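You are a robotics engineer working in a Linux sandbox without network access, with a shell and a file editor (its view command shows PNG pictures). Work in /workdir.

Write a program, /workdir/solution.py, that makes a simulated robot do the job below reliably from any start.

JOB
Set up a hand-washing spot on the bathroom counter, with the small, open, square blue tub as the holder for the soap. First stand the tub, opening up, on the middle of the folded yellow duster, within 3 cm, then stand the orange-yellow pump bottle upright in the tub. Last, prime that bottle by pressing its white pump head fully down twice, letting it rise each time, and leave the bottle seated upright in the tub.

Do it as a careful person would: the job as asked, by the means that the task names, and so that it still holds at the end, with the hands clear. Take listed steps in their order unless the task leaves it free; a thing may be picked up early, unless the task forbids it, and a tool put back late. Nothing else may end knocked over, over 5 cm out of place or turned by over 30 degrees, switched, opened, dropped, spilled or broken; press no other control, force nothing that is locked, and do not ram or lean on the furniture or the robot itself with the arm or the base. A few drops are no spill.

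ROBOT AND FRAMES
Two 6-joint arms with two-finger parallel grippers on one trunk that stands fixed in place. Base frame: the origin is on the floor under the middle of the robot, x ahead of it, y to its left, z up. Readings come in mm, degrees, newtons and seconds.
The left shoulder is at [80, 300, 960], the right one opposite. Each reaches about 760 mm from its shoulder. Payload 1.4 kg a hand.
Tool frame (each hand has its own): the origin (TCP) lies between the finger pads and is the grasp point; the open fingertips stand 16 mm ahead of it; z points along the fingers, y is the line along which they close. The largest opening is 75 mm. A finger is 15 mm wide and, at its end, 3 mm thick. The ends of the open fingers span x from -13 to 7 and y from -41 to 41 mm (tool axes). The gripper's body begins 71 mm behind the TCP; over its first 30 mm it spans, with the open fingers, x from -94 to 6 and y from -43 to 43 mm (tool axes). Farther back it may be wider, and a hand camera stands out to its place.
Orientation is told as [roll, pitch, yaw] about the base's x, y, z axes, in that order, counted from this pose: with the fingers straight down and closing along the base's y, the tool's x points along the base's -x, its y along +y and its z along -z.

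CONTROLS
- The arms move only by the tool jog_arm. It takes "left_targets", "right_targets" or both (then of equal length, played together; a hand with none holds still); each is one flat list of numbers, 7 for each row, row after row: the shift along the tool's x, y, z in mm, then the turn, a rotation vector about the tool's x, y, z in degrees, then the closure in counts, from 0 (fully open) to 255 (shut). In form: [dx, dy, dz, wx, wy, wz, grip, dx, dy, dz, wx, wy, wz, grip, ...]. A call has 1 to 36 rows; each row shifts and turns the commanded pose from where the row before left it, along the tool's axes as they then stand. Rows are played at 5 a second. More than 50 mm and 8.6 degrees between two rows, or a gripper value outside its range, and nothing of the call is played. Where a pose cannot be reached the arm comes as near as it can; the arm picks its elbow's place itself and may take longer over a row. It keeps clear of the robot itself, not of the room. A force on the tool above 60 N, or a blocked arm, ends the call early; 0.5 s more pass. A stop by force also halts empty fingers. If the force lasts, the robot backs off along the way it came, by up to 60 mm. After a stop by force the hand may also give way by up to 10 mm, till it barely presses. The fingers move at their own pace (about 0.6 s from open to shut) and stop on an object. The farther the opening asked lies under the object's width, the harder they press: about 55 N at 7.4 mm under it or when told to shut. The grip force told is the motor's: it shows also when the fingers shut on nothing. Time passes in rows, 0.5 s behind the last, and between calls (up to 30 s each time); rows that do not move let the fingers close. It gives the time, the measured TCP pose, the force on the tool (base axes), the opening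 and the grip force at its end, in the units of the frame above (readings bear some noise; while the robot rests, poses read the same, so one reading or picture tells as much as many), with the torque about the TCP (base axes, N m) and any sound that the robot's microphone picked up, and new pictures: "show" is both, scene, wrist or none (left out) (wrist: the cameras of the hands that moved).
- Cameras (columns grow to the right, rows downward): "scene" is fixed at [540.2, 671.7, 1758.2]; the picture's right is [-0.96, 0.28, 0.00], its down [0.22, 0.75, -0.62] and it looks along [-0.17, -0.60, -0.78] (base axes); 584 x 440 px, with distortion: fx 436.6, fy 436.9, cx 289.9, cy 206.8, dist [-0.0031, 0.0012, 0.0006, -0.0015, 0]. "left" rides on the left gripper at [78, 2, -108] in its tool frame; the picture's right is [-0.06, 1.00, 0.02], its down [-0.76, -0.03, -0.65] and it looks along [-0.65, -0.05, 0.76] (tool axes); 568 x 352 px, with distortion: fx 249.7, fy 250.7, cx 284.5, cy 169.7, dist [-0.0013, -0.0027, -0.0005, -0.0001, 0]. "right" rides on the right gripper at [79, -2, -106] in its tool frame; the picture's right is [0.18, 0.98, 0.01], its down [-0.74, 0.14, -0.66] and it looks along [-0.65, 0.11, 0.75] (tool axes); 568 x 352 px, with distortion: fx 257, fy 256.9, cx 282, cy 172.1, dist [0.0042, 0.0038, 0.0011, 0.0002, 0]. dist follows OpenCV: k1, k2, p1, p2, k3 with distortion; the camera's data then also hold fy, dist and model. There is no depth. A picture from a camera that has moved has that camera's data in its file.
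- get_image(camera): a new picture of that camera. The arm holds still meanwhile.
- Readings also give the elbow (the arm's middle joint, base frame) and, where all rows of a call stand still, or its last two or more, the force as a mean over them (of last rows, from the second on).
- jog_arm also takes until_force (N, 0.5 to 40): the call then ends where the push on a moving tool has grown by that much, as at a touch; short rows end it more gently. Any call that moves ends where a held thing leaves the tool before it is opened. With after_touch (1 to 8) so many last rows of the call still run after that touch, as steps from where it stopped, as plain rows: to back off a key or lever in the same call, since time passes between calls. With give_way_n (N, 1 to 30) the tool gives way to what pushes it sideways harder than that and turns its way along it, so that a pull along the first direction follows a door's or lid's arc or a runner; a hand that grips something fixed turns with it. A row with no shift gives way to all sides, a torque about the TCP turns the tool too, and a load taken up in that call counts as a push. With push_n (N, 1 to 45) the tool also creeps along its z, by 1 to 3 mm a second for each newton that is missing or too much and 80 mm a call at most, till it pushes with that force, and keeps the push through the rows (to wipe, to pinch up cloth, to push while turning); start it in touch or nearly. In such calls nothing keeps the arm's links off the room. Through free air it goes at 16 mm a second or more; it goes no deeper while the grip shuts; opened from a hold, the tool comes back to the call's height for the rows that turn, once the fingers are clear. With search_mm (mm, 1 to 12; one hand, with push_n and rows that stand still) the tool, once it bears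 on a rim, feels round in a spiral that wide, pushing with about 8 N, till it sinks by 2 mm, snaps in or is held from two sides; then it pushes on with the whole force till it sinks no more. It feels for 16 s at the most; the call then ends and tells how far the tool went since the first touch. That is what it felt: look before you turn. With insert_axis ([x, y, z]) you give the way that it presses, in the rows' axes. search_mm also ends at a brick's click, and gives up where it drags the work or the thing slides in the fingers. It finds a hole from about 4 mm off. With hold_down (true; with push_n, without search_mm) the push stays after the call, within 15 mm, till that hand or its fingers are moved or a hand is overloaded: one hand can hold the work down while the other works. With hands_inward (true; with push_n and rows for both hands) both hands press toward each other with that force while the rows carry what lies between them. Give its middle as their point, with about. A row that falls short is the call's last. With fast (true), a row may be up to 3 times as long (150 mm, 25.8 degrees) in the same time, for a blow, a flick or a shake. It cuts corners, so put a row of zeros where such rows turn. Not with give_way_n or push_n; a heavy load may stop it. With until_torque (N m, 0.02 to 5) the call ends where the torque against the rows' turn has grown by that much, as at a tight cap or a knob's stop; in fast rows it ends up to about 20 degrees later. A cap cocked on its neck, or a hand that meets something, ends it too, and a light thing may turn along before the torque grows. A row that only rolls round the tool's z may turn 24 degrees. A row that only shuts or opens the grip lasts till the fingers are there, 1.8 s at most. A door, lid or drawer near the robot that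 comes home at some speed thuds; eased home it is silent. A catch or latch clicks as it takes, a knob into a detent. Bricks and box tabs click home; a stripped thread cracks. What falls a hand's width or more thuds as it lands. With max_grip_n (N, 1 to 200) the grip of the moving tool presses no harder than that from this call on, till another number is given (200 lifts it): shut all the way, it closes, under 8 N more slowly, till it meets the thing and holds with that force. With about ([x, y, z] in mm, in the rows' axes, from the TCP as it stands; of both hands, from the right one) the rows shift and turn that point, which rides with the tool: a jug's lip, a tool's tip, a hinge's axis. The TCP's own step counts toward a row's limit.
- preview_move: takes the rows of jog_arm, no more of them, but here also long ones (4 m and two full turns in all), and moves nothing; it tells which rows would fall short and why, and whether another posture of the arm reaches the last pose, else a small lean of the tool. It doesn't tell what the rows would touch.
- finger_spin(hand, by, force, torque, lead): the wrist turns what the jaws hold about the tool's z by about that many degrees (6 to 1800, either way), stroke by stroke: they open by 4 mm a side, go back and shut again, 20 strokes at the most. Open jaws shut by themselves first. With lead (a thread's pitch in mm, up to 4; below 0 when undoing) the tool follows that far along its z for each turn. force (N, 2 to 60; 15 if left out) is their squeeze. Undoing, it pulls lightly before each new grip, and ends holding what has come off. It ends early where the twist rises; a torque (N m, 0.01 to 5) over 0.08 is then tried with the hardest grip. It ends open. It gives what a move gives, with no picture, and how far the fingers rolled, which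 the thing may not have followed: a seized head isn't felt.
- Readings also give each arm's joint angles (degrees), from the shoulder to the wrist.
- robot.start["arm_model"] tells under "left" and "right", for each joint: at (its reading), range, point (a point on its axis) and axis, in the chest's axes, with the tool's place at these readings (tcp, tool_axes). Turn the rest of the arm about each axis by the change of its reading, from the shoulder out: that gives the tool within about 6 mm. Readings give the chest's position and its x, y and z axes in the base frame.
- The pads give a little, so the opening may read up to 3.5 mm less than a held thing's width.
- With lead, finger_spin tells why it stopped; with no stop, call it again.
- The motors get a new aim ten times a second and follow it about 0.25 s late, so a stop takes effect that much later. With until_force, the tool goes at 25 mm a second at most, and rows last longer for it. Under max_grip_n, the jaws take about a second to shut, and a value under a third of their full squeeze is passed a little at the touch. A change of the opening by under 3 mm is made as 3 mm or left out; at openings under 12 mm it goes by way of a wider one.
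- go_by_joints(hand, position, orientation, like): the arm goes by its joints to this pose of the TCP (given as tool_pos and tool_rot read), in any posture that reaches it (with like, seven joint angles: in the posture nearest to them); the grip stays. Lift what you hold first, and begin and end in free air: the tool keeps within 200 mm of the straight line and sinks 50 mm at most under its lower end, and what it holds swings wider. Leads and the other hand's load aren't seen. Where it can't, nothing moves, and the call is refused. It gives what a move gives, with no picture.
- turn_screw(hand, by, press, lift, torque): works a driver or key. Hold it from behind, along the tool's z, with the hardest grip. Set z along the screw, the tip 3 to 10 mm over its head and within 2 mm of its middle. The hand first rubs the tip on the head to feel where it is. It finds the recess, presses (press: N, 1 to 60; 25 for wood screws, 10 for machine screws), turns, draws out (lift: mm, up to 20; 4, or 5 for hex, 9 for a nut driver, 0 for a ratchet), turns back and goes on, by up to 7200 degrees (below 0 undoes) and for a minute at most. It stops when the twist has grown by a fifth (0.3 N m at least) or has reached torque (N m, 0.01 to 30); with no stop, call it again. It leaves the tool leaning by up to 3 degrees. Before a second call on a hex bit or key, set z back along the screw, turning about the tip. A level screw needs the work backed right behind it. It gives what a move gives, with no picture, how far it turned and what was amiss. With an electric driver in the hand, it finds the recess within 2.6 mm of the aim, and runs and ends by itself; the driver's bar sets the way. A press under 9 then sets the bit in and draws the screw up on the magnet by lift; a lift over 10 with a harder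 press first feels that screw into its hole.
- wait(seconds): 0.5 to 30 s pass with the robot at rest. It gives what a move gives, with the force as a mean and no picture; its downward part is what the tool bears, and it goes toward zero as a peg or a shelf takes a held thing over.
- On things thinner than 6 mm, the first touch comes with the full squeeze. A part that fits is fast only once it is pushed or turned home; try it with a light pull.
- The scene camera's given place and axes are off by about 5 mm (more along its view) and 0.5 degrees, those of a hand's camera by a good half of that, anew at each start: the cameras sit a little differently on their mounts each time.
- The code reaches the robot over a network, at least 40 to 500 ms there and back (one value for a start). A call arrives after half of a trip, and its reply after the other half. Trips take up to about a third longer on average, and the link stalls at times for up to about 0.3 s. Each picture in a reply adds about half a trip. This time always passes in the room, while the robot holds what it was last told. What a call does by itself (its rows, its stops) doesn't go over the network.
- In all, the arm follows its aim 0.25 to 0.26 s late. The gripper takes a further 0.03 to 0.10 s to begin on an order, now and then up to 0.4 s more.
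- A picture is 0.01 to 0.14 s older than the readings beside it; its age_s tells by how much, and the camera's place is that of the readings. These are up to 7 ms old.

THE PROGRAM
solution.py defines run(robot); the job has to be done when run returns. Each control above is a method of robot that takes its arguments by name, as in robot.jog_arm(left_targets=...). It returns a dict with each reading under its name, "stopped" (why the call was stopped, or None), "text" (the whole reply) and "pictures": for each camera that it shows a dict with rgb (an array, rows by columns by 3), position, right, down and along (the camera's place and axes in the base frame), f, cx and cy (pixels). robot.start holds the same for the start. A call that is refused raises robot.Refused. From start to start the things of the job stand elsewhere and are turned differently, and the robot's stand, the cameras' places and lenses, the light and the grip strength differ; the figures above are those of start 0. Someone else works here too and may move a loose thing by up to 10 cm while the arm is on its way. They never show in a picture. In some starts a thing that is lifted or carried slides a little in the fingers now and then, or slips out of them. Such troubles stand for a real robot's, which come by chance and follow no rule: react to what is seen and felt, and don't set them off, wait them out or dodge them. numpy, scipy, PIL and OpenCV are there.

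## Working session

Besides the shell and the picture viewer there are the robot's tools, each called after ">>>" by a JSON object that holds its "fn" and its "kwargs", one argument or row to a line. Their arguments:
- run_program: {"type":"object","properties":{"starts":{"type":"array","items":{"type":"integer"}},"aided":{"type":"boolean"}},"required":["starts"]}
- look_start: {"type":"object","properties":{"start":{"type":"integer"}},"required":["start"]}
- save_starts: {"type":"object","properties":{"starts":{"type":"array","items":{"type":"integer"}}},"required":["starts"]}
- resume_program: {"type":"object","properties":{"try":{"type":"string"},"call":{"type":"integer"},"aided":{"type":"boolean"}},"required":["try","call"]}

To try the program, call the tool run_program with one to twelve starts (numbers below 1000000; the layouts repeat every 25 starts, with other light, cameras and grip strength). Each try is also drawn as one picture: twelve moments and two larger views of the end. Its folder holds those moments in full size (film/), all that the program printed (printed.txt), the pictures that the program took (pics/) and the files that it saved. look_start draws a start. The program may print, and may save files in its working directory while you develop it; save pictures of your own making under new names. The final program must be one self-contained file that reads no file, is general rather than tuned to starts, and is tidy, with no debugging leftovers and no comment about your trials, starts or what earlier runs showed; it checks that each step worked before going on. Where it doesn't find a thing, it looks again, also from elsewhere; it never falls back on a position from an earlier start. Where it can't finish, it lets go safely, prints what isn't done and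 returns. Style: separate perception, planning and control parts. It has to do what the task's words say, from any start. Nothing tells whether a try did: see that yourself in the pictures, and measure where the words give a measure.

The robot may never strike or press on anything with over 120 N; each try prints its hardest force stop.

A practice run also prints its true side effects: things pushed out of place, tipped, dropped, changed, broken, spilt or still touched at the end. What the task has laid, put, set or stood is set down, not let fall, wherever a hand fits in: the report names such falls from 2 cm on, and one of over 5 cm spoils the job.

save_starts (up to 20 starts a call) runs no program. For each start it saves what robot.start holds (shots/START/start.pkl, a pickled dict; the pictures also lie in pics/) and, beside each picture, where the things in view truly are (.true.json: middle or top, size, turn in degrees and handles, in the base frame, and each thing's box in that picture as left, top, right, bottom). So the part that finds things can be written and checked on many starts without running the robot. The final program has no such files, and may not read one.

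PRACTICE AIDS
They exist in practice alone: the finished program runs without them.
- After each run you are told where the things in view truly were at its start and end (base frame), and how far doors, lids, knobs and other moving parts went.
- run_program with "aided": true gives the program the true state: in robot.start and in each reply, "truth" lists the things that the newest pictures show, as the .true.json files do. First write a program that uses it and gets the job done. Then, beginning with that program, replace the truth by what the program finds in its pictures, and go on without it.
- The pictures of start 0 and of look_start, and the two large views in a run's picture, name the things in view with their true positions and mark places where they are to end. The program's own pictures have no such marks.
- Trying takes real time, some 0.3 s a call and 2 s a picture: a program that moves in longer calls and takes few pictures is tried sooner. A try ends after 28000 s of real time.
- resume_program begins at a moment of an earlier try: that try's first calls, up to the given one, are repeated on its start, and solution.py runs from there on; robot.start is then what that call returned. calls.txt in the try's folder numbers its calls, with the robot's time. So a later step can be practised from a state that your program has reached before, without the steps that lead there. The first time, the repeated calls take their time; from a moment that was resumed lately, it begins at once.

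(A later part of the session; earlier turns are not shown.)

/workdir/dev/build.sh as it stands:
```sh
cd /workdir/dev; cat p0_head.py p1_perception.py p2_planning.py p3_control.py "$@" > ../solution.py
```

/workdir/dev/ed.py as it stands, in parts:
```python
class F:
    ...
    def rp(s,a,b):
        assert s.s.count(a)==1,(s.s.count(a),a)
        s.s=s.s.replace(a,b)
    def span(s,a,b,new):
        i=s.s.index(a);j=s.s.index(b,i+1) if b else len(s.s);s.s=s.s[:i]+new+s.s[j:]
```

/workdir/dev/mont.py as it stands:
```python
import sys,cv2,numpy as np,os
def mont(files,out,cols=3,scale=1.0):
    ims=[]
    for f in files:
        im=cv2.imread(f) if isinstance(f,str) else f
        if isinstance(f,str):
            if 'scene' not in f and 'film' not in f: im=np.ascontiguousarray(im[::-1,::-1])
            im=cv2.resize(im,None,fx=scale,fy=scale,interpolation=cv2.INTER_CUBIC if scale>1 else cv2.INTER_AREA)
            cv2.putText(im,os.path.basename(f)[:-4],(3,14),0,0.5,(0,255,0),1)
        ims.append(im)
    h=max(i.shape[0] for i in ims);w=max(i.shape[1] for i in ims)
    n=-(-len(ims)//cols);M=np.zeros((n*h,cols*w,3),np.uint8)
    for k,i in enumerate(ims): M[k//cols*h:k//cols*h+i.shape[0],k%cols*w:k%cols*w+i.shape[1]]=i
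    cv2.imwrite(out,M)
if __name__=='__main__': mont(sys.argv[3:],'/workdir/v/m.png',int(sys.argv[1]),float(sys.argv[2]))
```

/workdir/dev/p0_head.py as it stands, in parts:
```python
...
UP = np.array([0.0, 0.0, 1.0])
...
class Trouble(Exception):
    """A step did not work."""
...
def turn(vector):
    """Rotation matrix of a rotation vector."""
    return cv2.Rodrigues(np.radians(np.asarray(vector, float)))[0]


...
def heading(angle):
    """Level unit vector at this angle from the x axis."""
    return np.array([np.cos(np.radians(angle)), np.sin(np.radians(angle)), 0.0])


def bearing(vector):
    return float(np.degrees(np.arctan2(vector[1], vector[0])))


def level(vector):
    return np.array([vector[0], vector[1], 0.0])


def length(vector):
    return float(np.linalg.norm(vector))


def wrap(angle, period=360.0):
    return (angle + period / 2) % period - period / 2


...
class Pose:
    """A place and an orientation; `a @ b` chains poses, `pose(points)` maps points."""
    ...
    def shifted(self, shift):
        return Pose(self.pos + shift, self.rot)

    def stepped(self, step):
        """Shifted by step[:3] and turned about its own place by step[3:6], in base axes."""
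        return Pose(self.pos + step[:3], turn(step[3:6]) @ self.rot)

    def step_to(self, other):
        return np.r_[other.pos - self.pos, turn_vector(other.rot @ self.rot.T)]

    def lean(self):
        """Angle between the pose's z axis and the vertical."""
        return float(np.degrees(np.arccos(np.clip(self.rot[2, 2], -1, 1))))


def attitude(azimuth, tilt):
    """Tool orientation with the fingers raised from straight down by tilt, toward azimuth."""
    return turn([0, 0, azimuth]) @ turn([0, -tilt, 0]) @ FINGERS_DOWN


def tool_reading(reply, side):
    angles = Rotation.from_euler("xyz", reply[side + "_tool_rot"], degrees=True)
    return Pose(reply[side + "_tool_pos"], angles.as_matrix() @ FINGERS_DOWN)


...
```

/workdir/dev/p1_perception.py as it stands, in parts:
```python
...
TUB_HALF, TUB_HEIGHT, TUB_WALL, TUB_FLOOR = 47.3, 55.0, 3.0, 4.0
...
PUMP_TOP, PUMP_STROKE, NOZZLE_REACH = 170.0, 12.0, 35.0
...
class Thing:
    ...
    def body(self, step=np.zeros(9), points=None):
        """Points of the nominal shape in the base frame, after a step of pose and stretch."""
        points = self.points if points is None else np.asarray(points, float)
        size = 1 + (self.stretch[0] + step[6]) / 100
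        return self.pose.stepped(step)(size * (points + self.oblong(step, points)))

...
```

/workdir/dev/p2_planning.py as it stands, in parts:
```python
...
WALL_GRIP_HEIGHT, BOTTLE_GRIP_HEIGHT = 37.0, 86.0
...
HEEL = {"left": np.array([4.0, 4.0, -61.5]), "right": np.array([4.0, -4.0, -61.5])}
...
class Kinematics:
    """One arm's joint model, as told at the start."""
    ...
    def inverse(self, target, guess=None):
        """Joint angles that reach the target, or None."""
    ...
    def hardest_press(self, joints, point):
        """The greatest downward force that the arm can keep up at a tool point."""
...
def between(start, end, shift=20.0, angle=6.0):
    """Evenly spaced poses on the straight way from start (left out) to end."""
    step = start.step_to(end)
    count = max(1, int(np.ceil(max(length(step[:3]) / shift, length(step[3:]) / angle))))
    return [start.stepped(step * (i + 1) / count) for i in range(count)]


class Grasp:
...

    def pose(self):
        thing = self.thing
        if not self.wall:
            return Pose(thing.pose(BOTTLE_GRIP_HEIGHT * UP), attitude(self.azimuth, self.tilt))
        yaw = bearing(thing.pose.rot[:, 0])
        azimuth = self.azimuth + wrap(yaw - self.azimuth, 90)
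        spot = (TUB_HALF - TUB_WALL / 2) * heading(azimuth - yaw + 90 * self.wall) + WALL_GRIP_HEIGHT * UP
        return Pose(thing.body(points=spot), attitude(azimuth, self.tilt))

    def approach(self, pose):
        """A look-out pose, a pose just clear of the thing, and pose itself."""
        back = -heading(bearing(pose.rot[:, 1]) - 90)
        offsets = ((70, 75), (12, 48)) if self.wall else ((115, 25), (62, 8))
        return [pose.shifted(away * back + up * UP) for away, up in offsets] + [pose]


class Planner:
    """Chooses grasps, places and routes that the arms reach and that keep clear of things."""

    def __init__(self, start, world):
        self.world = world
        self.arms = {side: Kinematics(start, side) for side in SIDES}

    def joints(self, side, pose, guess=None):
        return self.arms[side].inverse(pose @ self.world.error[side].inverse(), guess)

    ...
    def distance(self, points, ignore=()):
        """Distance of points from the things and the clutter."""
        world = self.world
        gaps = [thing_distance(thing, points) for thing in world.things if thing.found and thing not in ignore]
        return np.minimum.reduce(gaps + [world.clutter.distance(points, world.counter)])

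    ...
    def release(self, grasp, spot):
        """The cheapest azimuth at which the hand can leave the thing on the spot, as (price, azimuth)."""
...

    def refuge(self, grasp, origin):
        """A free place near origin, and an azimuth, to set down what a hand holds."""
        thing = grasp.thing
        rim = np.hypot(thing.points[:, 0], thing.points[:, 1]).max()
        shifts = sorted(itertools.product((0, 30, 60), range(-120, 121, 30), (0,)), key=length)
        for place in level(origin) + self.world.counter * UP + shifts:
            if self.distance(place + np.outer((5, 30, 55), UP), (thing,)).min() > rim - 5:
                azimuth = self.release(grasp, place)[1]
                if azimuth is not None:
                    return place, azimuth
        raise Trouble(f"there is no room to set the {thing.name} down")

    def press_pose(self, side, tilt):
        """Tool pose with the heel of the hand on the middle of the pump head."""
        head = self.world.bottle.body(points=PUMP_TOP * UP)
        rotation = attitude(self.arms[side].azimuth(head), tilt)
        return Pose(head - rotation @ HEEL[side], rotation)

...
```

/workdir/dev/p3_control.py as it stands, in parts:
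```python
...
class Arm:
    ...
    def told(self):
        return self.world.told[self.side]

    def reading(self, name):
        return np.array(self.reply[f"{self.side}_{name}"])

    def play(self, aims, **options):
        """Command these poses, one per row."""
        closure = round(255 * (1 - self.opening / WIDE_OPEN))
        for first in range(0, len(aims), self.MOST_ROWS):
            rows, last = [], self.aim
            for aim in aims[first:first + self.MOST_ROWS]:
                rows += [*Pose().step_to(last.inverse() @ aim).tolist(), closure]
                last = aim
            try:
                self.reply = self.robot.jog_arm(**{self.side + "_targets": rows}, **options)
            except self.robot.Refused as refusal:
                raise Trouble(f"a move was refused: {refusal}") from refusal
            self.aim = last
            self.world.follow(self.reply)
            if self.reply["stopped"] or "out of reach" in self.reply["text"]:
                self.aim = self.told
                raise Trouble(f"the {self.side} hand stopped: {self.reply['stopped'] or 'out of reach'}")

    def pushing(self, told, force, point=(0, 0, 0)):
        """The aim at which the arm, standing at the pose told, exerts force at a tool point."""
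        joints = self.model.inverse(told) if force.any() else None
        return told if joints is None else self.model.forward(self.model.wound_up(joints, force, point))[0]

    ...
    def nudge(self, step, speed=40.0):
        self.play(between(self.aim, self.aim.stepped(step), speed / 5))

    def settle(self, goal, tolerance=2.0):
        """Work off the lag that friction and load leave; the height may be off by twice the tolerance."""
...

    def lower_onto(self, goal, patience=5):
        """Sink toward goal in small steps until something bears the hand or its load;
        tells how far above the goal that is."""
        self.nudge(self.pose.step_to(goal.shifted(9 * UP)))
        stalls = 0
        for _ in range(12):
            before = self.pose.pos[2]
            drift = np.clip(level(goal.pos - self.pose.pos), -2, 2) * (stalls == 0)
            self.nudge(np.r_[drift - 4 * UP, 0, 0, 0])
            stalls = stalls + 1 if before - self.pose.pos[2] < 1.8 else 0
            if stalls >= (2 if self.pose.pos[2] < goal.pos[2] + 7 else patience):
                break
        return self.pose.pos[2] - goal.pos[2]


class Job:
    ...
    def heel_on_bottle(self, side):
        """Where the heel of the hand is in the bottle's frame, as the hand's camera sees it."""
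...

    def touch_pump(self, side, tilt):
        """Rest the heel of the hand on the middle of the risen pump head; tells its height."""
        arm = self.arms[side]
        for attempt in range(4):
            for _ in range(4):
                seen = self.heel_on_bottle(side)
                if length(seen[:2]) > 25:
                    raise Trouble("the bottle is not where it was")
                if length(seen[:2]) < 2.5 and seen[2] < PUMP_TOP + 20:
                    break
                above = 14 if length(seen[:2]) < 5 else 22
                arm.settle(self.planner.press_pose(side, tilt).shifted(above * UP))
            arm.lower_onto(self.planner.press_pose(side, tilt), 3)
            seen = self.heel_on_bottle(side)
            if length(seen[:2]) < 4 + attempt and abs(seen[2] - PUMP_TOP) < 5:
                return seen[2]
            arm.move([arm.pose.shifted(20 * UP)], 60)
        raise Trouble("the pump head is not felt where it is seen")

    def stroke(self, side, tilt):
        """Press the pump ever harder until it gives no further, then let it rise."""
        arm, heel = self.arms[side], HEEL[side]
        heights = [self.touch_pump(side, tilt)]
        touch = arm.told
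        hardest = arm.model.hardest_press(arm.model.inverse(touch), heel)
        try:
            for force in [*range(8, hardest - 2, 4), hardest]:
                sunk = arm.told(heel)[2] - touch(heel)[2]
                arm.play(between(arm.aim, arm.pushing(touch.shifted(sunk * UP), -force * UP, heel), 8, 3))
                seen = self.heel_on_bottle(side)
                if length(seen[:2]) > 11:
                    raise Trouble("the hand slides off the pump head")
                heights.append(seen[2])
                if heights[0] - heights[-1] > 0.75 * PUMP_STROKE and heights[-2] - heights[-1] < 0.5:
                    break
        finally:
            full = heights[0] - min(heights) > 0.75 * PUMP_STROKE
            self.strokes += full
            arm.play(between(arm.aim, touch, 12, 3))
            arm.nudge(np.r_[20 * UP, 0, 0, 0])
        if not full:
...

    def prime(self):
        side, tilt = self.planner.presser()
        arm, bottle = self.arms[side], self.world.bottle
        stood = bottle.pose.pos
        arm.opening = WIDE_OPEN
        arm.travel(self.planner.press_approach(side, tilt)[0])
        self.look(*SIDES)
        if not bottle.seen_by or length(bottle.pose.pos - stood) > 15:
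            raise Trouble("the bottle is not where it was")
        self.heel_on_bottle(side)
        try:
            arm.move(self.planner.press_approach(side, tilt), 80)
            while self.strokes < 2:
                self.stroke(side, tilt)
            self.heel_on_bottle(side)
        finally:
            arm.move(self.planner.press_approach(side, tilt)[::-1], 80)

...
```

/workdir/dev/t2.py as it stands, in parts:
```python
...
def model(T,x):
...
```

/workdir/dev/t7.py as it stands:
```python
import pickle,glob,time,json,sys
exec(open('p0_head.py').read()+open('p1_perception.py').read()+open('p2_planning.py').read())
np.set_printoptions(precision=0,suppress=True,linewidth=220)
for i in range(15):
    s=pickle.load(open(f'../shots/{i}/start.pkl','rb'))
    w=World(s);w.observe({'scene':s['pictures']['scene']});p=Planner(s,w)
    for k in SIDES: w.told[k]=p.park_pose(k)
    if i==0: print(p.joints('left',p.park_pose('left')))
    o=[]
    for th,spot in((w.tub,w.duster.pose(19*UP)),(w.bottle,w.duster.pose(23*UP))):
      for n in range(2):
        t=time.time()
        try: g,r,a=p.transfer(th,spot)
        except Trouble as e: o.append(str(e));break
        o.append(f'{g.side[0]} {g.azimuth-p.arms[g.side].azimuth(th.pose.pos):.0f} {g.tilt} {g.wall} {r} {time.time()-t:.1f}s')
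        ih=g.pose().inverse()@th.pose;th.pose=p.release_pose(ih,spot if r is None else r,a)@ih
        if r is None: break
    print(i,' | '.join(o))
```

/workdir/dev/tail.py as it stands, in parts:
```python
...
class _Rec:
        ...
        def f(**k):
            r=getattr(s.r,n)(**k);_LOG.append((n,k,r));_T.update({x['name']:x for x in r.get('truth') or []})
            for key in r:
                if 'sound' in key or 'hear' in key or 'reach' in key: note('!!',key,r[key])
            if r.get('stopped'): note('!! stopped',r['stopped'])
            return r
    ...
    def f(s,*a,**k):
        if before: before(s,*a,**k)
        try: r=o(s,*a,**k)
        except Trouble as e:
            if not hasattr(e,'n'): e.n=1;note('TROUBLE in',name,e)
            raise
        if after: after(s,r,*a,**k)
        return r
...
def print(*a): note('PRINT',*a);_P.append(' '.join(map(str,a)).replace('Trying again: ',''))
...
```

```bash
cd /workdir/dev && cat > e8.py <<'EOF'
from ed import F
with F('p0_head.py') as f:
    f.rp('''        return float(np.degrees(np.arccos(np.clip(self.rot[2, 2], -1, 1))))
''','''        return float(np.degrees(np.arccos(np.clip(self.rot[2, 2], -1, 1))))

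    def leaning(self):
        """The least rotation that takes the vertical to the pose's z axis."""
        return turn(self.lean() * heading(bearing(self.rot[:, 2]) + 90))
''')
with F('p2_planning.py') as f:
    f.span('''    def pose(self):
        thing = self.thing''','class Planner','''    def pose(self):
        thing, azimuth, spot = self.thing, self.azimuth, BOTTLE_GRIP_HEIGHT * UP
        if self.wall:
            yaw = bearing(thing.pose.rot[:, 0])
            azimuth += wrap(yaw - azimuth, 90)
            spot = (TUB_HALF - TUB_WALL / 2) * heading(azimuth - yaw + 90 * self.wall) + WALL_GRIP_HEIGHT * UP
        return Pose(thing.body(points=spot), thing.pose.leaning() @ attitude(azimuth, self.tilt))

    def approach(self, pose):
        """A look-out pose, a pose just clear of the thing, and pose itself."""
        offsets = ((-70, 0, 75), (-12, 0, 48)) if self.wall else ((-115, 0, 25), (-62, 0, 8))
        return [pose @ Pose(offset @ attitude(0, self.tilt)) for offset in offsets] + [pose]


''')
    f.span('    def refuge(self','    def press_pose','''    def refuge(self, grasp, origin):
        """A free place near origin, and an azimuth, to put the grasped thing aside. The counter is
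        sure to extend from there toward the robot's middle and away from the robot."""
        thing = grasp.thing
        rim = np.hypot(thing.points[:, 0], thing.points[:, 1]).max()
        inward = -np.copysign(1, origin[1]) * np.arange(-60, 241, 30)
        shifts = sorted(itertools.product((0, 30, 60), inward, (0,)), key=length)
        for place in level(origin) + self.world.counter * UP + shifts:
            if self.distance(place + np.outer((5, 30, 55), UP), (thing,)).min() > rim:
                azimuth = self.release(grasp, place)[1]
                if azimuth is not None:
                    return place, azimuth
        raise Trouble(f"there is no room to set the {thing.name} down")

''')
with F('p3_control.py') as f:
    f.span('    def touch_pump(self','    def prime(self','''    def touch_pump(self, side, tilt):
        """Rest the heel of the hand on the middle of the pump head."""
        arm = self.arms[side]
        for attempt in range(12):
            seen = self.heel_on_bottle(side)
            aside, above = length(seen[:2]), seen[2] - PUMP_TOP
            goal = self.planner.press_pose(side, tilt)
            if aside > 25:
                raise Trouble("the bottle is not where it was")
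            if above < 4 and aside < 3 + attempt / 3:
                return
            if above < 22 and aside < 2 + attempt / 4:
                arm.lower_to(goal)
            else:
                arm.settle(goal.shifted((15 if aside < 5 else 22) * UP))
        raise Trouble("the hand does not come onto the pump head")

    def stroke(self, side, tilt):
        """Press the pump ever harder until it is seen to give no further, then let it rise."""
        arm, heel = self.arms[side], HEEL[side]
        self.touch_pump(side, tilt)
        touch, heights = arm.told, [np.inf, np.inf]
        hardest = arm.model.hardest_press(arm.joints(), heel)
        down = PUMP_TOP - PUMP_STROKE + 4
        try:
            for force in [*range(8, hardest - 2, 4), hardest]:
                sunk = arm.told(heel)[2] - touch(heel)[2]
                arm.play(between(arm.aim, arm.pushing(touch.shifted(sunk * UP), -force * UP, heel), 8, 3))
                seen = self.heel_on_bottle(side)
                if length(seen[:2]) > 11:
                    break
                heights.append(seen[2])
                if heights[-1] < down and heights[-3] - heights[-1] < 1.5:
                    break
        finally:
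            self.strokes += min(heights) < down
            arm.play(between(arm.aim, touch, 12, 3))
            arm.nudge(np.r_[18 * UP, 0, 0, 0])
        if min(heights) >= down:
            raise Trouble("the pump did not go fully down")
        if self.heel_on_bottle(side)[2] < PUMP_TOP + 5:
            raise Trouble("the hand did not come off the pump")

''')
    f.rp('''                self.stroke(side, tilt)
            self.heel_on_bottle(side)
''','''                self.stroke(side, tilt)
''')
    f.rp('''    def lower_onto(self, goal, patience=5):''','''    def lower_to(self, goal):
        """Sink straight to the goal's height in small steps."""
        for _ in range(8):
            miss = goal.pos - self.pose.pos
            if miss[2] > -1.5:
                return
            self.nudge(np.r_[np.clip(level(miss), -2, 2) - 4 * UP, 0, 0, 0])

    def lower_onto(self, goal):''')
    f.rp("else patience)","else 5)")
    f.rp('''    def play(self''','''    def joints(self):
        return self.reading("joint angles")[Kinematics.JOINTS]

    def play(self''')
EOF
python e8.py && sh build.sh tail.py && python t7.py | cut -c1-150
```

```text
[-43. -24. 112.  75.  59. -61.]
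0 r 30 25 -1 [ 456. -110.  886.] 0.7s | l -18 35 -1 None 0.2s | l 0 69 0 None 0.1s
1 r 17 35 1 [551.  10. 868.] 0.6s | l -17 35 -1 None 0.1s | l 20 69 0 None 0.1s
2 r -8 35 1 [491.  50. 865.] 0.4s | l -21 25 1 None 0.1s | l 0 69 0 None 0.1s
3 l 45 50 1 None 0.3s | l 10 69 0 None 0.1s
4 r -29 43 -1 [455. 151. 869.] 1.8s | l -21 35 -1 None 0.2s | l 0 69 0 None 0.1s
5 r 33 25 -1 [ 463. -123.  865.] 0.6s | l -20 35 -1 None 0.2s | l 0 69 0 None 0.1s
6 l 40 50 1 None 0.4s | r 0 69 0 None 0.1s
7 r -34 35 -1 None 0.2s | r 0 69 0 None 0.1s
8 r -39 25 -1 [ 475. -126.  876.] 0.7s | l -22 43 -1 None 0.3s | r 0 69 0 None 0.1s
9 r -46 25 -1 [524. -75. 869.] 0.6s | l -25 43 -1 None 0.3s | l 0 69 0 None 0.1s
10 r 15 25 -1 [ 505. -162.  858.] 2.8s | l -27 50 -1 None 0.3s | l 0 69 0 None 0.1s
11 r -5 25 -1 [502. -77. 870.] 0.4s | l -23 35 -1 None 0.3s | l 0 69 0 None 0.1s
12 r -9 25 -1 [ 454. -103.  890.] 0.4s | l -18 35 -1 None 0.2s | l 10 69 0 None 0.1s
13 r -10 50 1 None 0.2s | r 0 69 0 None 0.1s
14 r -20 25 -1 [515. -85. 875.] 2.2s | l -24 43 -1 None 0.3s | l 0 69 0 None 0.1s
```

>>> {"fn": "run_program", "kwargs": {
  "starts": [9,10,11,12,13,14,26,27],
  "aided": true
}}

```text
start 9: the program ran to its end; ended at 190 s after 196 calls; force stops 0; side effects: none; picture: runs/013_start9/film.png
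truly, at the start (base frame, mm): detergent cup middle [550.0, -159.0, 915.0], turned -120.0 degrees; folded duster middle [472.0, 324.0, 897.0]; hand wash pump bottle middle [536.0, 66.0, 955.0], turned -124.0 degrees; washer cup top [550.0, -159.0, 891.0], turned -120.0 degrees; hand wash pump bottle pump middle [531.0, 69.0, 1051.0], slid to -0.0 (shut 0.0, open 12.0); spectacles middle [648.0, 320.0, 908.0], turned -86.0 degrees; silver bangle middle [656.0, 177.0, 891.0], turned 9.0 degrees; tablet middle [608.0, 51.0, 893.0], turned -144.0 degrees; pill dish middle [623.0, 52.0, 893.0], turned -36.0 degrees; tablet middle [631.0, 62.0, 893.0], turned -36.0 degrees; dental retainer middle [648.0, 466.0, 892.0], turned 4.0 degrees; ultrasonic cleaner start button middle [708.0, 279.0, 934.0], slid to -0.0 (shut 0.0, open 3.0); counter top right drawer middle [655.0, -481.0, 718.0], slid to 0.0 (shut 0.0, open 391.0); counter left door middle [420.0, 284.0, 475.0], turned to 0.0 degrees (shut 0.0, open 105.0)
truly, at the end (base frame, mm): detergent cup middle [474.0, 325.0, 927.0], turned 1.0 degrees; folded duster middle [471.0, 324.0, 896.0]; hand wash pump bottle middle [483.0, 328.0, 971.0], turned -96.0 degrees; washer cup top [474.0, 324.0, 903.0], turned 1.0 degrees; hand wash pump bottle pump middle [479.0, 328.0, 1067.0], slid to -0.0 (shut 0.0, open 12.0); spectacles middle [648.0, 320.0, 908.0], turned -86.0 degrees; dental retainer middle [648.0, 466.0, 892.0], turned 4.0 degrees
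truly, parts that move: hand wash pump bottle pump slides from 0 (shut) to 12 (open) mm: -0 at the start, -0 to 12 on the way, -0 at the end; ultrasonic cleaner start button slides from 0 (shut) to 3 (open) mm: -0 at the start, -0 to -0 on the way, -0 at the end; counter top right drawer slides from 0 (shut) to 391 (open) mm: 0 at the start, 0 to 0 on the way, 0 at the end; counter left door turns from 0 (shut) to 105 (open) degrees: 0 at the start, 0 to 0 on the way, 0 at the end; facial steamer switch slides from 0 (shut) to 12 (open) mm: 0 at the start, 0 to 0 on the way, 0 at the end; hair dryer switch slides from 0 (shut) to 18 (open) mm: 0 at the start, 0 to 0 on the way, 0 at the end; ultrasonic cleaner lid turns from 0 (shut) to 98 (open) degrees: -0 at the start, -0 to -0 on the way, -0 at the end; ultraviolet steriliser start button slides from 0 (shut) to 3 (open) mm: -0 at the start, -0 to -0 on the way, -0 at the end
Done. x1

start 10: the program ran to its end; ended at 52 s after 44 calls; force stops 0; side effects: washer cup is still touched; picture: runs/013_start10/film.png
truly, at the start (base frame, mm): detergent cup middle [499.0, -349.0, 903.0], turned -80.0 degrees; folded duster middle [536.0, 175.0, 885.0]; hand wash pump bottle middle [564.0, -73.0, 944.0], turned -57.0 degrees; washer cup top [499.0, -349.0, 880.0], turned -80.0 degrees; hand wash pump bottle pump middle [560.0, -76.0, 1039.0], slid to -0.0 (shut 0.0, open 12.0); dental retainer middle [693.0, 297.0, 880.0], turned -44.0 degrees; spectacles middle [717.0, 133.0, 896.0], turned -97.0 degrees; counter top right drawer middle [575.0, -656.0, 707.0], slid to 0.0 (shut 0.0, open 391.0); toothbrush middle [746.0, 442.0, 883.0], turned -99.0 degrees; toothbrush middle [780.0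, 448.0, 883.0], turned -95.0 degrees; silver bangle middle [669.0, -17.0, 880.0], turned -56.0 degrees; ultrasonic cleaner start button middle [768.0, 81.0, 923.0], slid to -0.0 (shut 0.0, open 3.0)
truly, at the end (base frame, mm): detergent cup middle [485.0, 143.0, 954.0], turned -43.0 degrees; folded duster middle [536.0, 175.0, 885.0]; hand wash pump bottle middle [564.0, -73.0, 944.0], turned -57.0 degrees; hand wash pump bottle pump middle [560.0, -76.0, 1039.0], slid to -0.0 (shut 0.0, open 12.0); spectacles middle [717.0, 133.0, 896.0], turned -97.0 degrees; silver bangle middle [669.0, -17.0, 880.0], turned -56.0 degrees; ultrasonic cleaner start button middle [768.0, 81.0, 923.0], slid to -0.0 (shut 0.0, open 3.0); dental retainer middle [693.0, 297.0, 880.0], turned -44.0 degrees; pill dish middle [677.0, -129.0, 881.0], turned 44.0 degrees; ultrasonic cleaner middle [835.0, 129.0, 928.0], turned -97.0 degrees; ultrasonic cleaner lid middle [860.0, 126.0, 985.0], turned to -0.0 degrees (shut 0.0, open 98.0); facial steamer switch middle [760.0, -138.0, 920.0], slid to 0.0 (shut 0.0, open 12.0); ultraviolet steriliser start button middle [817.0, 347.0, 908.0], slid to -0.0 (shut 0.0, open 3.0); facial steamer middle [815.0, -131.0, 961.0], turned -97.0 degrees; toothbrush middle [746.0, 442.0, 883.0], turned -99.0 degrees; rinsing cup middle [739.0, -240.0, 913.0], turned 5.0 degrees
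truly, parts that move: hand wash pump bottle pump slides from 0 (shut) to 12 (open) mm: -0 at the start, -0 to -0 on the way, -0 at the end; counter top right drawer slides from 0 (shut) to 391 (open) mm: 0 at the start, 0 to 0 on the way, 0 at the end; ultrasonic cleaner start button slides from 0 (shut) to 3 (open) mm: -0 at the start, -0 to -0 on the way, -0 at the end; hair dryer switch slides from 0 (shut) to 18 (open) mm: 0 at the start, 0 to 0 on the way, 0 at the end; facial steamer switch slides from 0 (shut) to 12 (open) mm: 0 at the start, 0 to 0 on the way, 0 at the end; straightener jaw turns from 0 (shut) to 10 (open) degrees: -0 at the start, -0 to -0 on the way, -0 at the end; ultrasonic cleaner lid turns from 0 (shut) to 98 (open) degrees: -0 at the start, -0 to -0 on the way, -0 at the end; ultraviolet steriliser start button slides from 0 (shut) to 3 (open) mm: -0 at the start, -0 to -0 on the way, -0 at the end
the right hand stopped: out of reach x10

start 11: the program ran to its end; ended at 260 s after 215 calls; force stops 0; side effects: none; picture: runs/013_start11/film.png
truly, at the start (base frame, mm): detergent cup middle [481.0, -303.0, 905.0], turned -8.0 degrees; folded duster middle [573.0, 282.0, 888.0]; hand wash pump bottle middle [602.0, 25.0, 946.0], turned -131.0 degrees; hand wash pump bottle pump middle [598.0, 29.0, 1042.0], slid to -0.0 (shut 0.0, open 12.0); spectacles middle [706.0, 207.0, 899.0], turned -97.0 degrees; dental retainer middle [748.0, 357.0, 882.0], turned 0.0 degrees; rinsing cup middle [671.0, -173.0, 915.0], turned 47.0 degrees; tablet middle [643.0, -99.0, 884.0], turned -62.0 degrees; ultrasonic cleaner start button middle [757.0, 156.0, 925.0], slid to -0.0 (shut 0.0, open 3.0); silver bangle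 middle [704.0, 61.0, 882.0], turned -7.0 degrees; toothbrush middle [733.0, 516.0, 885.0], turned -99.0 degrees; pill dish middle [644.0, -84.0, 883.0], turned 46.0 degrees; tablet middle [658.0, -81.0, 884.0], turned 154.0 degrees; counter top right drawer middle [569.0, -582.0, 709.0], slid to 0.0 (shut 0.0, open 391.0); ultraviolet steriliser start button middle [805.0, 422.0, 910.0], slid to -0.0 (shut 0.0, open 3.0); toothbrush middle [767.0, 522.0, 885.0], turned -95.0 degrees
truly, at the end (base frame, mm): detergent cup middle [572.0, 288.0, 918.0], turned 90.0 degrees; folded duster middle [573.0, 282.0, 886.0]; hand wash pump bottle middle [578.0, 285.0, 962.0], turned -106.0 degrees; washer cup top [572.0, 288.0, 894.0], turned 90.0 degrees; hand wash pump bottle pump middle [573.0, 287.0, 1058.0], slid to -0.0 (shut 0.0, open 12.0)
truly, parts that move: hand wash pump bottle pump slides from 0 (shut) to 12 (open) mm: -0 at the start, -0 to 12 on the way, -0 at the end; ultrasonic cleaner start button slides from 0 (shut) to 3 (open) mm: -0 at the start, -0 to -0 on the way, -0 at the end; counter top right drawer slides from 0 (shut) to 391 (open) mm: 0 at the start, 0 to 0 on the way, 0 at the end; ultraviolet steriliser start button slides from 0 (shut) to 3 (open) mm: -0 at the start, -0 to -0 on the way, -0 at the end; straightener jaw turns from 0 (shut) to 10 (open) degrees: -0 at the start, -0 to -0 on the way, -0 at the end; facial steamer switch slides from 0 (shut) to 12 (open) mm: 0 at the start, 0 to 0 on the way, 0 at the end; hair dryer switch slides from 0 (shut) to 18 (open) mm: 0 at the start, 0 to 0 on the way, 0 at the end; counter right door turns from 0 (shut) to 105 (open) degrees: 0 at the start, 0 to 0 on the way, 0 at the end
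the bottle is not under the hand x4 / Done. x1

start 12: the program ran to its end; ended at 208 s after 179 calls; force stops 0; side effects: none; picture: runs/013_start12/film.png
truly, at the start (base frame, mm): detergent cup middle [452.0, -262.0, 906.0], turned 176.0 degrees; folded duster middle [472.0, 234.0, 888.0]; hand wash pump bottle middle [553.0, 48.0, 947.0], turned 39.0 degrees; washer cup top [452.0, -262.0, 883.0], turned 176.0 degrees; hand wash pump bottle pump middle [556.0, 44.0, 1042.0], slid to -0.0 (shut 0.0, open 12.0); spectacles middle [635.0, 293.0, 899.0], turned -89.0 degrees; dental retainer middle [678.0, 425.0, 883.0], turned -2.0 degrees; counter top right drawer middle [586.0, -518.0, 710.0], slid to 0.0 (shut 0.0, open 391.0); silver bangle middle [672.0, 134.0, 883.0], turned -2.0 degrees; tablet middle [628.0, 32.0, 884.0], turned 54.0 degrees; ultrasonic cleaner start button middle [718.0, 233.0, 926.0], slid to -0.0 (shut 0.0, open 3.0); pill dish middle [639.0, 25.0, 884.0], turned 54.0 degrees; counter left door middle [432.0, 268.0, 466.0], turned to 0.0 degrees (shut 0.0, open 105.0); tablet middle [652.0, 29.0, 884.0], turned 162.0 degrees; rinsing cup middle [701.0, -102.0, 916.0], turned -50.0 degrees; tablet middle [640.0, 9.0, 884.0], turned -54.0 degrees
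truly, at the end (base frame, mm): detergent cup middle [471.0, 229.0, 918.0], turned -97.0 degrees; folded duster middle [471.0, 234.0, 887.0]; hand wash pump bottle middle [478.0, 221.0, 963.0], turned 46.0 degrees; washer cup top [471.0, 229.0, 895.0], turned -97.0 degrees; hand wash pump bottle pump middle [483.0, 217.0, 1058.0], slid to -0.0 (shut 0.0, open 12.0); spectacles middle [635.0, 293.0, 899.0], turned -89.0 degrees
truly, parts that move: hand wash pump bottle pump slides from 0 (shut) to 12 (open) mm: -0 at the start, -0 to 12 on the way, -0 at the end; counter top right drawer slides from 0 (shut) to 391 (open) mm: 0 at the start, 0 to 0 on the way, 0 at the end; ultrasonic cleaner start button slides from 0 (shut) to 3 (open) mm: -0 at the start, -0 to -0 on the way, -0 at the end; counter left door turns from 0 (shut) to 105 (open) degrees: 0 at the start, 0 to 0 on the way, 0 at the end; hair dryer switch slides from 0 (shut) to 18 (open) mm: 0 at the start, 0 to 0 on the way, 0 at the end; straightener jaw turns from 0 (shut) to 10 (open) degrees: -0 at the start, -0 to -0 on the way, -0 at the end; facial steamer switch slides from 0 (shut) to 12 (open) mm: 0 at the start, 0 to 0 on the way, 0 at the end; ultrasonic cleaner lid turns from 0 (shut) to 98 (open) degrees: -0 at the start, -0 to -0 on the way, -0 at the end
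Done. x1

start 13: the program ran to its end; ended at 190 s after 153 calls; force stops 0; side effects: none; picture: runs/013_start13/film.png
truly, at the start (base frame, mm): detergent cup middle [473.0, -136.0, 911.0], turned -170.0 degrees; folded duster middle [499.0, 179.0, 893.0]; hand wash pump bottle middle [491.0, 33.0, 952.0], turned -134.0 degrees; washer cup top [473.0, -136.0, 888.0], turned -170.0 degrees; hand wash pump bottle pump middle [487.0, 37.0, 1047.0], slid to -0.0 (shut 0.0, open 12.0); spectacles middle [648.0, 271.0, 904.0], turned -82.0 degrees; rinsing cup middle [595.0, -89.0, 921.0], turned 61.0 degrees; dental retainer middle [663.0, 427.0, 888.0], turned 1.0 degrees; ultrasonic cleaner start button middle [712.0, 237.0, 931.0], slid to -0.0 (shut 0.0, open 3.0); silver bangle middle [691.0, 135.0, 888.0], turned 1.0 degrees; counter top right drawer middle [620.0, -519.0, 715.0], slid to 0.0 (shut 0.0, open 391.0); counter left door middle [425.0, 258.0, 471.0], turned to 0.0 degrees (shut 0.0, open 105.0); tablet middle [629.0, 5.0, 890.0], turned -124.0 degrees; tablet middle [647.0, 24.0, 890.0], turned -16.0 degrees; pill dish middle [644.0, 12.0, 889.0], turned -16.0 degrees; toothbrush middle [642.0, 591.0, 892.0], turned -91.0 degrees
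truly, at the end (base frame, mm): detergent cup middle [498.0, 182.0, 924.0], turned -105.0 degrees; folded duster middle [499.0, 179.0, 892.0]; hand wash pump bottle middle [497.0, 187.0, 968.0], turned -122.0 degrees; washer cup top [498.0, 182.0, 900.0], turned -105.0 degrees; hand wash pump bottle pump middle [493.0, 190.0, 1064.0], slid to -0.0 (shut 0.0, open 12.0); spectacles middle [648.0, 271.0, 904.0], turned -82.0 degrees; dental retainer middle [663.0, 427.0, 888.0], turned 1.0 degrees
truly, parts that move: hand wash pump bottle pump slides from 0 (shut) to 12 (open) mm: -0 at the start, -0 to 12 on the way, -0 at the end; ultrasonic cleaner start button slides from 0 (shut) to 3 (open) mm: -0 at the start, -0 to -0 on the way, -0 at the end; counter top right drawer slides from 0 (shut) to 391 (open) mm: 0 at the start, 0 to 0 on the way, 0 at the end; counter left door turns from 0 (shut) to 105 (open) degrees: 0 at the start, 0 to 0 on the way, 0 at the end; facial steamer switch slides from 0 (shut) to 12 (open) mm: 0 at the start, 0 to 0 on the way, 0 at the end; ultrasonic cleaner lid turns from 0 (shut) to 98 (open) degrees: -0 at the start, -0 to -0 on the way, -0 at the end
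Done. x1

start 14: the program ran to its end; ended at 217 s after 202 calls; force stops 0; side effects: none; picture: runs/013_start14/film.png
truly, at the start (base frame, mm): detergent cup middle [546.0, -213.0, 904.0], turned 168.0 degrees; folded duster middle [442.0, 311.0, 886.0]; hand wash pump bottle middle [550.0, 49.0, 944.0], turned -109.0 degrees; hand wash pump bottle pump middle [545.0, 50.0, 1040.0], slid to -0.0 (shut 0.0, open 12.0); spectacles middle [631.0, 288.0, 897.0], turned -89.0 degrees; dental retainer middle [602.0, 451.0, 881.0], turned 30.0 degrees; silver bangle middle [649.0, 143.0, 880.0], turned 1.0 degrees; rinsing cup middle [578.0, -37.0, 914.0], turned -36.0 degrees; ultrasonic cleaner start button middle [689.0, 244.0, 923.0], slid to -0.0 (shut 0.0, open 3.0); counter top right drawer middle [598.0, -513.0, 707.0], slid to 0.0 (shut 0.0, open 391.0); tablet middle [642.0, 54.0, 882.0], turned 1.0 degrees; pill dish middle [642.0, 41.0, 882.0], turned 1.0 degrees; counter left door middle [401.0, 263.0, 464.0], turned to 0.0 degrees (shut 0.0, open 105.0); toothbrush middle [618.0, 597.0, 884.0], turned -91.0 degrees
truly, at the end (base frame, mm): detergent cup middle [445.0, 317.0, 916.0], turned -88.0 degrees; folded duster middle [443.0, 312.0, 885.0]; hand wash pump bottle middle [452.0, 316.0, 961.0], turned -80.0 degrees; washer cup top [445.0, 317.0, 893.0], turned -88.0 degrees; hand wash pump bottle pump middle [447.0, 315.0, 1056.0], slid to -0.0 (shut 0.0, open 12.0); dental retainer middle [602.0, 451.0, 881.0], turned 30.0 degrees; spectacles middle [631.0, 288.0, 897.0], turned -89.0 degrees; toothbrush middle [618.0, 597.0, 884.0], turned -91.0 degrees
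truly, parts that move: hand wash pump bottle pump slides from 0 (shut) to 12 (open) mm: -0 at the start, -0 to 12 on the way, -0 at the end; ultrasonic cleaner start button slides from 0 (shut) to 3 (open) mm: -0 at the start, -0 to -0 on the way, -0 at the end; counter top right drawer slides from 0 (shut) to 391 (open) mm: 0 at the start, 0 to 0 on the way, 0 at the end; counter left door turns from 0 (shut) to 105 (open) degrees: 0 at the start, 0 to 0 on the way, 0 at the end; facial steamer switch slides from 0 (shut) to 12 (open) mm: 0 at the start, 0 to 0 on the way, 0 at the end; ultrasonic cleaner lid turns from 0 (shut) to 98 (open) degrees: -0 at the start, -0 to -0 on the way, -0 at the end; ultraviolet steriliser start button slides from 0 (shut) to 3 (open) mm: -0 at the start, -0 to -0 on the way, -0 at the end
Done. x1

start 26: the program ran to its end; ended at 241 s after 196 calls; force stops 0; side effects: none; picture: runs/013_start26/film.png
truly, at the start (base frame, mm): detergent cup middle [584.0, -211.0, 899.0], turned -63.0 degrees; folded duster middle [479.0, 318.0, 881.0]; hand wash pump bottle middle [617.0, 157.0, 940.0], turned 111.0 degrees; washer cup top [584.0, -211.0, 876.0], turned -63.0 degrees; hand wash pump bottle pump middle [622.0, 159.0, 1036.0], slid to -0.0 (shut 0.0, open 12.0); spectacles middle [647.0, 383.0, 893.0], turned -68.0 degrees; silver bangle middle [688.0, 225.0, 876.0], turned 12.0 degrees; counter top right drawer middle [726.0, -428.0, 703.0], slid to 0.0 (shut 0.0, open 391.0); dental retainer middle [637.0, 532.0, 876.0], turned -41.0 degrees; tablet middle [686.0, 122.0, 878.0], turned -125.0 degrees; rinsing cup middle [715.0, -14.0, 909.0], turned -9.0 degrees; tablet middle [705.0, 140.0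, 878.0], turned -17.0 degrees; pill dish middle [701.0, 128.0, 877.0], turned -17.0 degrees; ultrasonic cleaner start button middle [748.0, 333.0, 919.0], slid to -0.0 (shut 0.0, open 3.0); tablet middle [710.0, 117.0, 878.0], turned 91.0 degrees
truly, at the end (base frame, mm): detergent cup middle [487.0, 322.0, 912.0], turned 2.0 degrees; folded duster middle [480.0, 318.0, 880.0]; hand wash pump bottle middle [493.0, 321.0, 956.0], turned 107.0 degrees; washer cup top [487.0, 322.0, 888.0], turned 2.0 degrees; hand wash pump bottle pump middle [499.0, 322.0, 1052.0], slid to -0.0 (shut 0.0, open 12.0); spectacles middle [647.0, 383.0, 893.0], turned -68.0 degrees; dental retainer middle [637.0, 532.0, 876.0], turned -41.0 degrees
truly, parts that move: hand wash pump bottle pump slides from 0 (shut) to 12 (open) mm: -0 at the start, -0 to 12 on the way, -0 at the end; counter top right drawer slides from 0 (shut) to 391 (open) mm: 0 at the start, 0 to 0 on the way, 0 at the end; ultrasonic cleaner start button slides from 0 (shut) to 3 (open) mm: -0 at the start, -0 to -0 on the way, -0 at the end; straightener jaw turns from 0 (shut) to 10 (open) degrees: -0 at the start, -0 to -0 on the way, -0 at the end; hair dryer switch slides from 0 (shut) to 18 (open) mm: 0 at the start, 0 to 0 on the way, 0 at the end; facial steamer switch slides from 0 (shut) to 12 (open) mm: 0 at the start, 0 to 0 on the way, 0 at the end; counter right door turns from 0 (shut) to 105 (open) degrees: 0 at the start, 0 to 0 on the way, 0 at the end; ultrasonic cleaner lid turns from 0 (shut) to 98 (open) degrees: -0 at the start, -0 to -0 on the way, -0 at the end
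Done. x1

start 27: the program ran to its end; ended at 226 s after 200 calls; force stops 0; side effects: none; picture: runs/013_start27/film.png
truly, at the start (base frame, mm): detergent cup middle [526.0, -292.0, 904.0], turned 84.0 degrees; folded duster middle [451.0, 252.0, 886.0]; hand wash pump bottle middle [565.0, -55.0, 945.0], turned -152.0 degrees; washer cup top [526.0, -292.0, 881.0], turned 84.0 degrees; hand wash pump bottle pump middle [562.0, -50.0, 1040.0], slid to -0.0 (shut 0.0, open 12.0); spectacles middle [644.0, 198.0, 897.0], turned -92.0 degrees; rinsing cup middle [640.0, -190.0, 914.0], turned -21.0 degrees; dental retainer middle [660.0, 343.0, 881.0], turned -2.0 degrees; silver bangle middle [598.0, 59.0, 881.0], turned 6.0 degrees; toothbrush middle [649.0, 508.0, 885.0], turned -94.0 degrees; ultrasonic cleaner start button middle [699.0, 151.0, 924.0], slid to -0.0 (shut 0.0, open 3.0); pill dish middle [637.0, -33.0, 882.0], turned -13.0 degrees; tablet middle [647.0, -43.0, 883.0], turned 95.0 degrees; hair dryer middle [713.0, -379.0, 914.0], turned -92.0 degrees; counter top right drawer middle [564.0, -599.0, 708.0], slid to 0.0 (shut 0.0, open 391.0); toothbrush middle [682.0, 517.0, 885.0], turned -90.0 degrees
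truly, at the end (base frame, mm): detergent cup middle [451.0, 251.0, 916.0], turned 174.0 degrees; folded duster middle [451.0, 252.0, 885.0]; hand wash pump bottle middle [456.0, 255.0, 961.0], turned -124.0 degrees; washer cup top [451.0, 251.0, 893.0], turned 174.0 degrees; hand wash pump bottle pump middle [451.0, 258.0, 1057.0], slid to -0.0 (shut 0.0, open 12.0); dental retainer middle [660.0, 343.0, 881.0], turned -2.0 degrees; toothbrush middle [649.0, 508.0, 885.0], turned -94.0 degrees; spectacles middle [644.0, 198.0, 897.0], turned -92.0 degrees
truly, parts that move: hand wash pump bottle pump slides from 0 (shut) to 12 (open) mm: -0 at the start, -0 to 12 on the way, -0 at the end; ultrasonic cleaner start button slides from 0 (shut) to 3 (open) mm: -0 at the start, -0 to -0 on the way, -0 at the end; counter top right drawer slides from 0 (shut) to 391 (open) mm: 0 at the start, 0 to 0 on the way, 0 at the end; facial steamer switch slides from 0 (shut) to 12 (open) mm: 0 at the start, 0 to 0 on the way, 0 at the end; hair dryer switch slides from 0 (shut) to 18 (open) mm: 0 at the start, 0 to 0 on the way, 0 at the end; ultrasonic cleaner lid turns from 0 (shut) to 98 (open) degrees: -0 at the start, -0 to -0 on the way, -0 at the end; ultraviolet steriliser start button slides from 0 (shut) to 3 (open) mm: -0 at the start, -0 to -0 on the way, -0 at the end
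Done. x1
```

```bash
cd /workdir/dev && cat > sm.py <<'EOF'
# summary of aided runs: presses, placement, minimal margins
import sys,re,pickle,glob,numpy as np
for pat in sys.argv[1:]:
  for d in sorted(glob.glob(f'/workdir/runs/{pat}*')):
    t=open(d+'/notes.txt').read();o=d.split('/')[-1]+' '+' '.join(re.findall(r"presser \('(\w)\w+', (\d+)",t)[0] if 'presser' in t else [])
    for part in t.split('touched')[1:]:
        part=re.split(r'stroke\n|TROUBLE',part)[0]
        H=[(np.array(a.split(),float),float(f.split()[2]),b,l) for a,f,b,l in re.findall(r'heel \[(.*?)\] f \[(.*?)\].*now (\S+) L (\S+)',part)]
        H=[h for h in H if h[0][2]<175]
        if H: o+=f" | n{len(H)} full{sum(h[2]!='None' and float(h[2])>11.8 for h in H)} z{min(h[0][2] for h in H):.1f} off{max(np.hypot(*h[0][:2]) for h in H):.1f} f{max(h[1] for h in H):.0f} L{max(h[3] for h in H)}"
    o+=' | down '+' '.join(re.findall(r'lower_onto.* (\S+) t ',t))+' | loose '+''.join(x[0] for x in re.findall(r'loosen (\w+)',t))+' | cpu '+re.findall(r'cpu (\d+)',t)[0]
    print(o,[x[:60] for x in re.findall(r'!! (.*)',t)][:3] or '')
EOF
python sm.py 013; sed -n '5,32p' ../runs/013_start10/notes.txt | cut -c1-190; grep -n "TROUBLE" ../runs/013_start11/notes.txt; python - <<'EOF'
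import pickle
s,L,EV=pickle.load(open('/workdir/runs/013_start10/log.pkl','rb'))
for i,(n,k,r) in enumerate(L):
    if 'out of reach' in r['text']: print(i+1,[l for l in r['text'].split('\n') if 'reach' in l],r['right_joint angles']);
    if i>28: break
EOF
```

```text
013_start10  | down  | loose t | cpu 4 ['right hand out of reach, approached as far as the arm can ro', 'right hand out of reach, approached as far as the arm can ro', 'right hand out of reach, approached as far as the arm can ro']
013_start11 l 45 | n4 full2 z160.4 off3.0 f17 L1 | n4 full2 z160.4 off4.4 f17 L1 | down 1.4 3.6 -6.1 | loose lllll | cpu 9 
013_start12 l 30 | n5 full3 z158.4 off2.8 f22 L1 | n5 full3 z158.6 off4.2 f22 L1 | down 0.9 3.3 -2.2 | loose ltllttllr | cpu 7 
013_start13 l 30 | n5 full2 z157.7 off0.9 f23 L2 | n5 full2 z157.8 off3.4 f21 L1 | down 1.6 1.4 | loose ttttttttrrr | cpu 6 
013_start14 l 30 | n8 full2 z159.4 off1.4 f35 L1 | n8 full2 z159.1 off3.1 f36 L2 | down -0.2 -5.0 -2.2 | loose tttttr | cpu 9 
013_start26 l 30 | n7 full2 z158.1 off2.1 f27 L1 | n7 full2 z158.7 off2.3 f32 L2 | down 0.1 -4.8 -1.1 | loose t | cpu 8 
013_start27 l 30 | n9 full1 z158.9 off4.3 f36 L1 | n8 full1 z159.0 off3.6 f36 L1 | down -0.4 -4.5 -1.1 | loose  | cpu 8 
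013_start9 l 30 | n10 full2 z159.6 off4.7 f41 L3 | n9 full1 z159.6 off2.1 f39 L3 | down 2.9 1.7 -1.8 | loose lllr | cpu 12 
[2] park
[2] park
[5]   see z873 | d lrs [535 175 883] l0.1 e[-1  0 -2] L | t lrs [ 503 -349  901] l0.0 e[ 4  0 -2] L0 | b ls  [566 -74 941] l0.0 e[ 2 -1 -3] L0
[5] transfer tub right 10 50 -1 [495.5 153.3 892.1] 46
[5] pick
[5]   route [[342.0, -410.0, 1038.0], [441.0, -402.0, 984.0]]
[6]   move r [ 439.6 -402.9  988.1] lag [-1.3 -0.9  3.8] f [-2.2  0.7  1. ] w 74.9  t 13.5
[8]   see z873 | d s   [534 175 883] l0.1 e[-2  0 -2] L | t r   [ 502 -350  900] l0.0 e[ 3 -1 -3] L0 | b rs  [566 -74 941] l0.0 e[ 2 -1 -3] L0
[9]   grip r [ 436.8 -402.8  983.4] lag [-0.6 -1.6  2.9] f [ 0.3 -1.7  1.7] w 34.3 34.3 t 15.2
[10]   move r [ 491.9 -393.4  956.9] lag [-5.6 -0.1 -0.4] f [-4.2  0.9 -1.8] w 34.3  t 17.2
[11]   settle r [ 498.9 -392.9  956.6] lag [-4.2  0.3 -1. ] f [-6.2  1.9 -2.1] w 34.3  t 18.1
[13]   see z873 | d s   [534 175 882] l0.1 e[-2  0 -3] L | t rs  [ 502 -350  900] l0.0 e[ 3 -1 -3] L0 | b rs  [566 -74 941] l0.0 e[ 2 -1 -3] L0
[14]   move r [ 510.3 -392.3  916.2] lag [ 0.8 -1.3  7. ] f [ 0.4 -0.2  2. ] w 34.3  t 20.4
[15]   settle r [ 509.4 -391.5  907.9] lag [ 0.9 -2.   5.7] f [ 0.2 -1.1  1.3] w 34.3  t 21.2
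[17]   see z873 | d s   [534 175 882] l0.1 e[-2  0 -3] L | t r   [ 502 -350  900] l0.1 e[ 3 -1 -3] L0 | b rs  [566 -74 941] l0.0 e[ 2 -1 -3] L0
[17]   settle r [ 509.6 -391.8  908.4] lag [ 0.9 -2.   5.7] f [ 0.2 -1.1  1.3] w 34.3  t 21.2
[18]   grip r [ 509.3 -391.8  908.1] lag [ 0.6 -2.   5.4] f [ 0.5 -0.7  1.6] w 2.1 2.1 t 22.9
[19]   move r [ 506.7 -391.8  934. ] lag [ -4.5   0.4 -12.3] f [ 0.   0.3 -3.5] w 2.1  t 24.8
[21]   see z873 | d s   [534 175 882] l0.1 e[-2  0 -3] L | t r   [ 499 -349  926] l0.7 e[ 2 -1 -3] L1 | b rs  [566 -74 941] l0.0 e[ 2 -1 -3] L0
[21] put
[21]   route [[426.0, -134.0, 975.0], [526.0, 123.0, 956.0]]
[22]   move r [525.4 120.9 960.7] lag [-2.  -3.8  0.6] f [-7.8 -8.3 -3.9] w 2.1  t 31.1
[25]   loosen tub
[25]   see z872 | d lrs [536 176 882] l0.1 e[ 0  1 -3] L | t lr  [492 149 934] l7.2 e[-3  3 -4] L5 | b ls  [566 -73 940] l0.0 e[ 2  0 -4] L0
[26] !! right hand out of reach, approached as far as the arm can row 2 (row 2: the arm is stretched; short by 5.0 mm and 3.0 degrees)
[26] TROUBLE in settle the right hand stopped: out of reach
[26] PRINT Trying again: the right hand stopped: out of reach
[26] recover
114:[150] TROUBLE in heel_on_bottle the bottle is not under the hand
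130:[164] TROUBLE in heel_on_bottle the bottle is not under the hand
146:[178] TROUBLE in heel_on_bottle the bottle is not under the hand
173:[210] TROUBLE in heel_on_bottle the bottle is not under the hand
26 ['right hand out of reach, approached as far as the arm can: row 2 (row 2: the arm is stretched; short by 5.0 mm and 3.0 degrees)'] [42.1, 63.7, 0.0, 18.6, 51.6, 87.3, -5.0]
28 ['right hand out of reach, approached as far as the arm can: row 2 (row 2: the arm is stretched; short by 5.0 mm and 0.0 degrees)'] [42.1, 63.8, 0.0, 18.1, 52.3, 87.3, -5.0]
30 ['right hand out of reach, approached as far as the arm can: row 2 (row 2: the arm is stretched; short by 6.0 mm and 0.0 degrees)'] [42.0, 64.0, 0.0, 16.7, 53.5, 87.3, -5.0]
```

```bash
cd /workdir/dev && cat > t17.py <<'EOF'
from rp import *
for run in sys.argv[1:]:
    s,L,EV=pickle.load(open(f'/workdir/runs/{run}/log.pkl','rb'));K=Kinematics(s,'left');aim=tool_reading(s,'left');o=[];now=0
    for i,(n,k,r) in enumerate(L):
        if 'left_targets' in k:
            for row in np.reshape(k['left_targets'],(-1,7)): aim=aim@Pose().stepped(row[:6])
            last=r
        T={x['name']:x for x in r.get('truth') or []}
        if n=='get_image' and T.get('hand wash pump bottle pump',{}).get('now',0)>0.5:
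            j=np.array(r['left_joint angles'])[K.JOINTS];c=K.inverse(aim,j);told=tool_reading(r,'left')
            o.append(f"{T['hand wash pump bottle pump']['now']}/{r['left_wrist_force'][2]:.0f}N/{length(told.step_to(aim)[3:]):.0f}d");jl,cl=j,c
    print(run,' '.join(o));print('   ',jl,cl-jl,K.hardest_press(jl,HEEL['left']))
EOF
python t17.py 013_start9 013_start27 013_start14 013_start11 013_start26
```

```text
Traceback (most recent call last):
  File "/workdir/dev/t17.py", line 10, in <module>
    j=np.array(r['left_joint angles'])[K.JOINTS];c=K.inverse(aim,j);told=tool_reading(r,'left')
               ~^^^^^^^^^^^^^^^^^^^^^
KeyError: 'left_joint angles'
```

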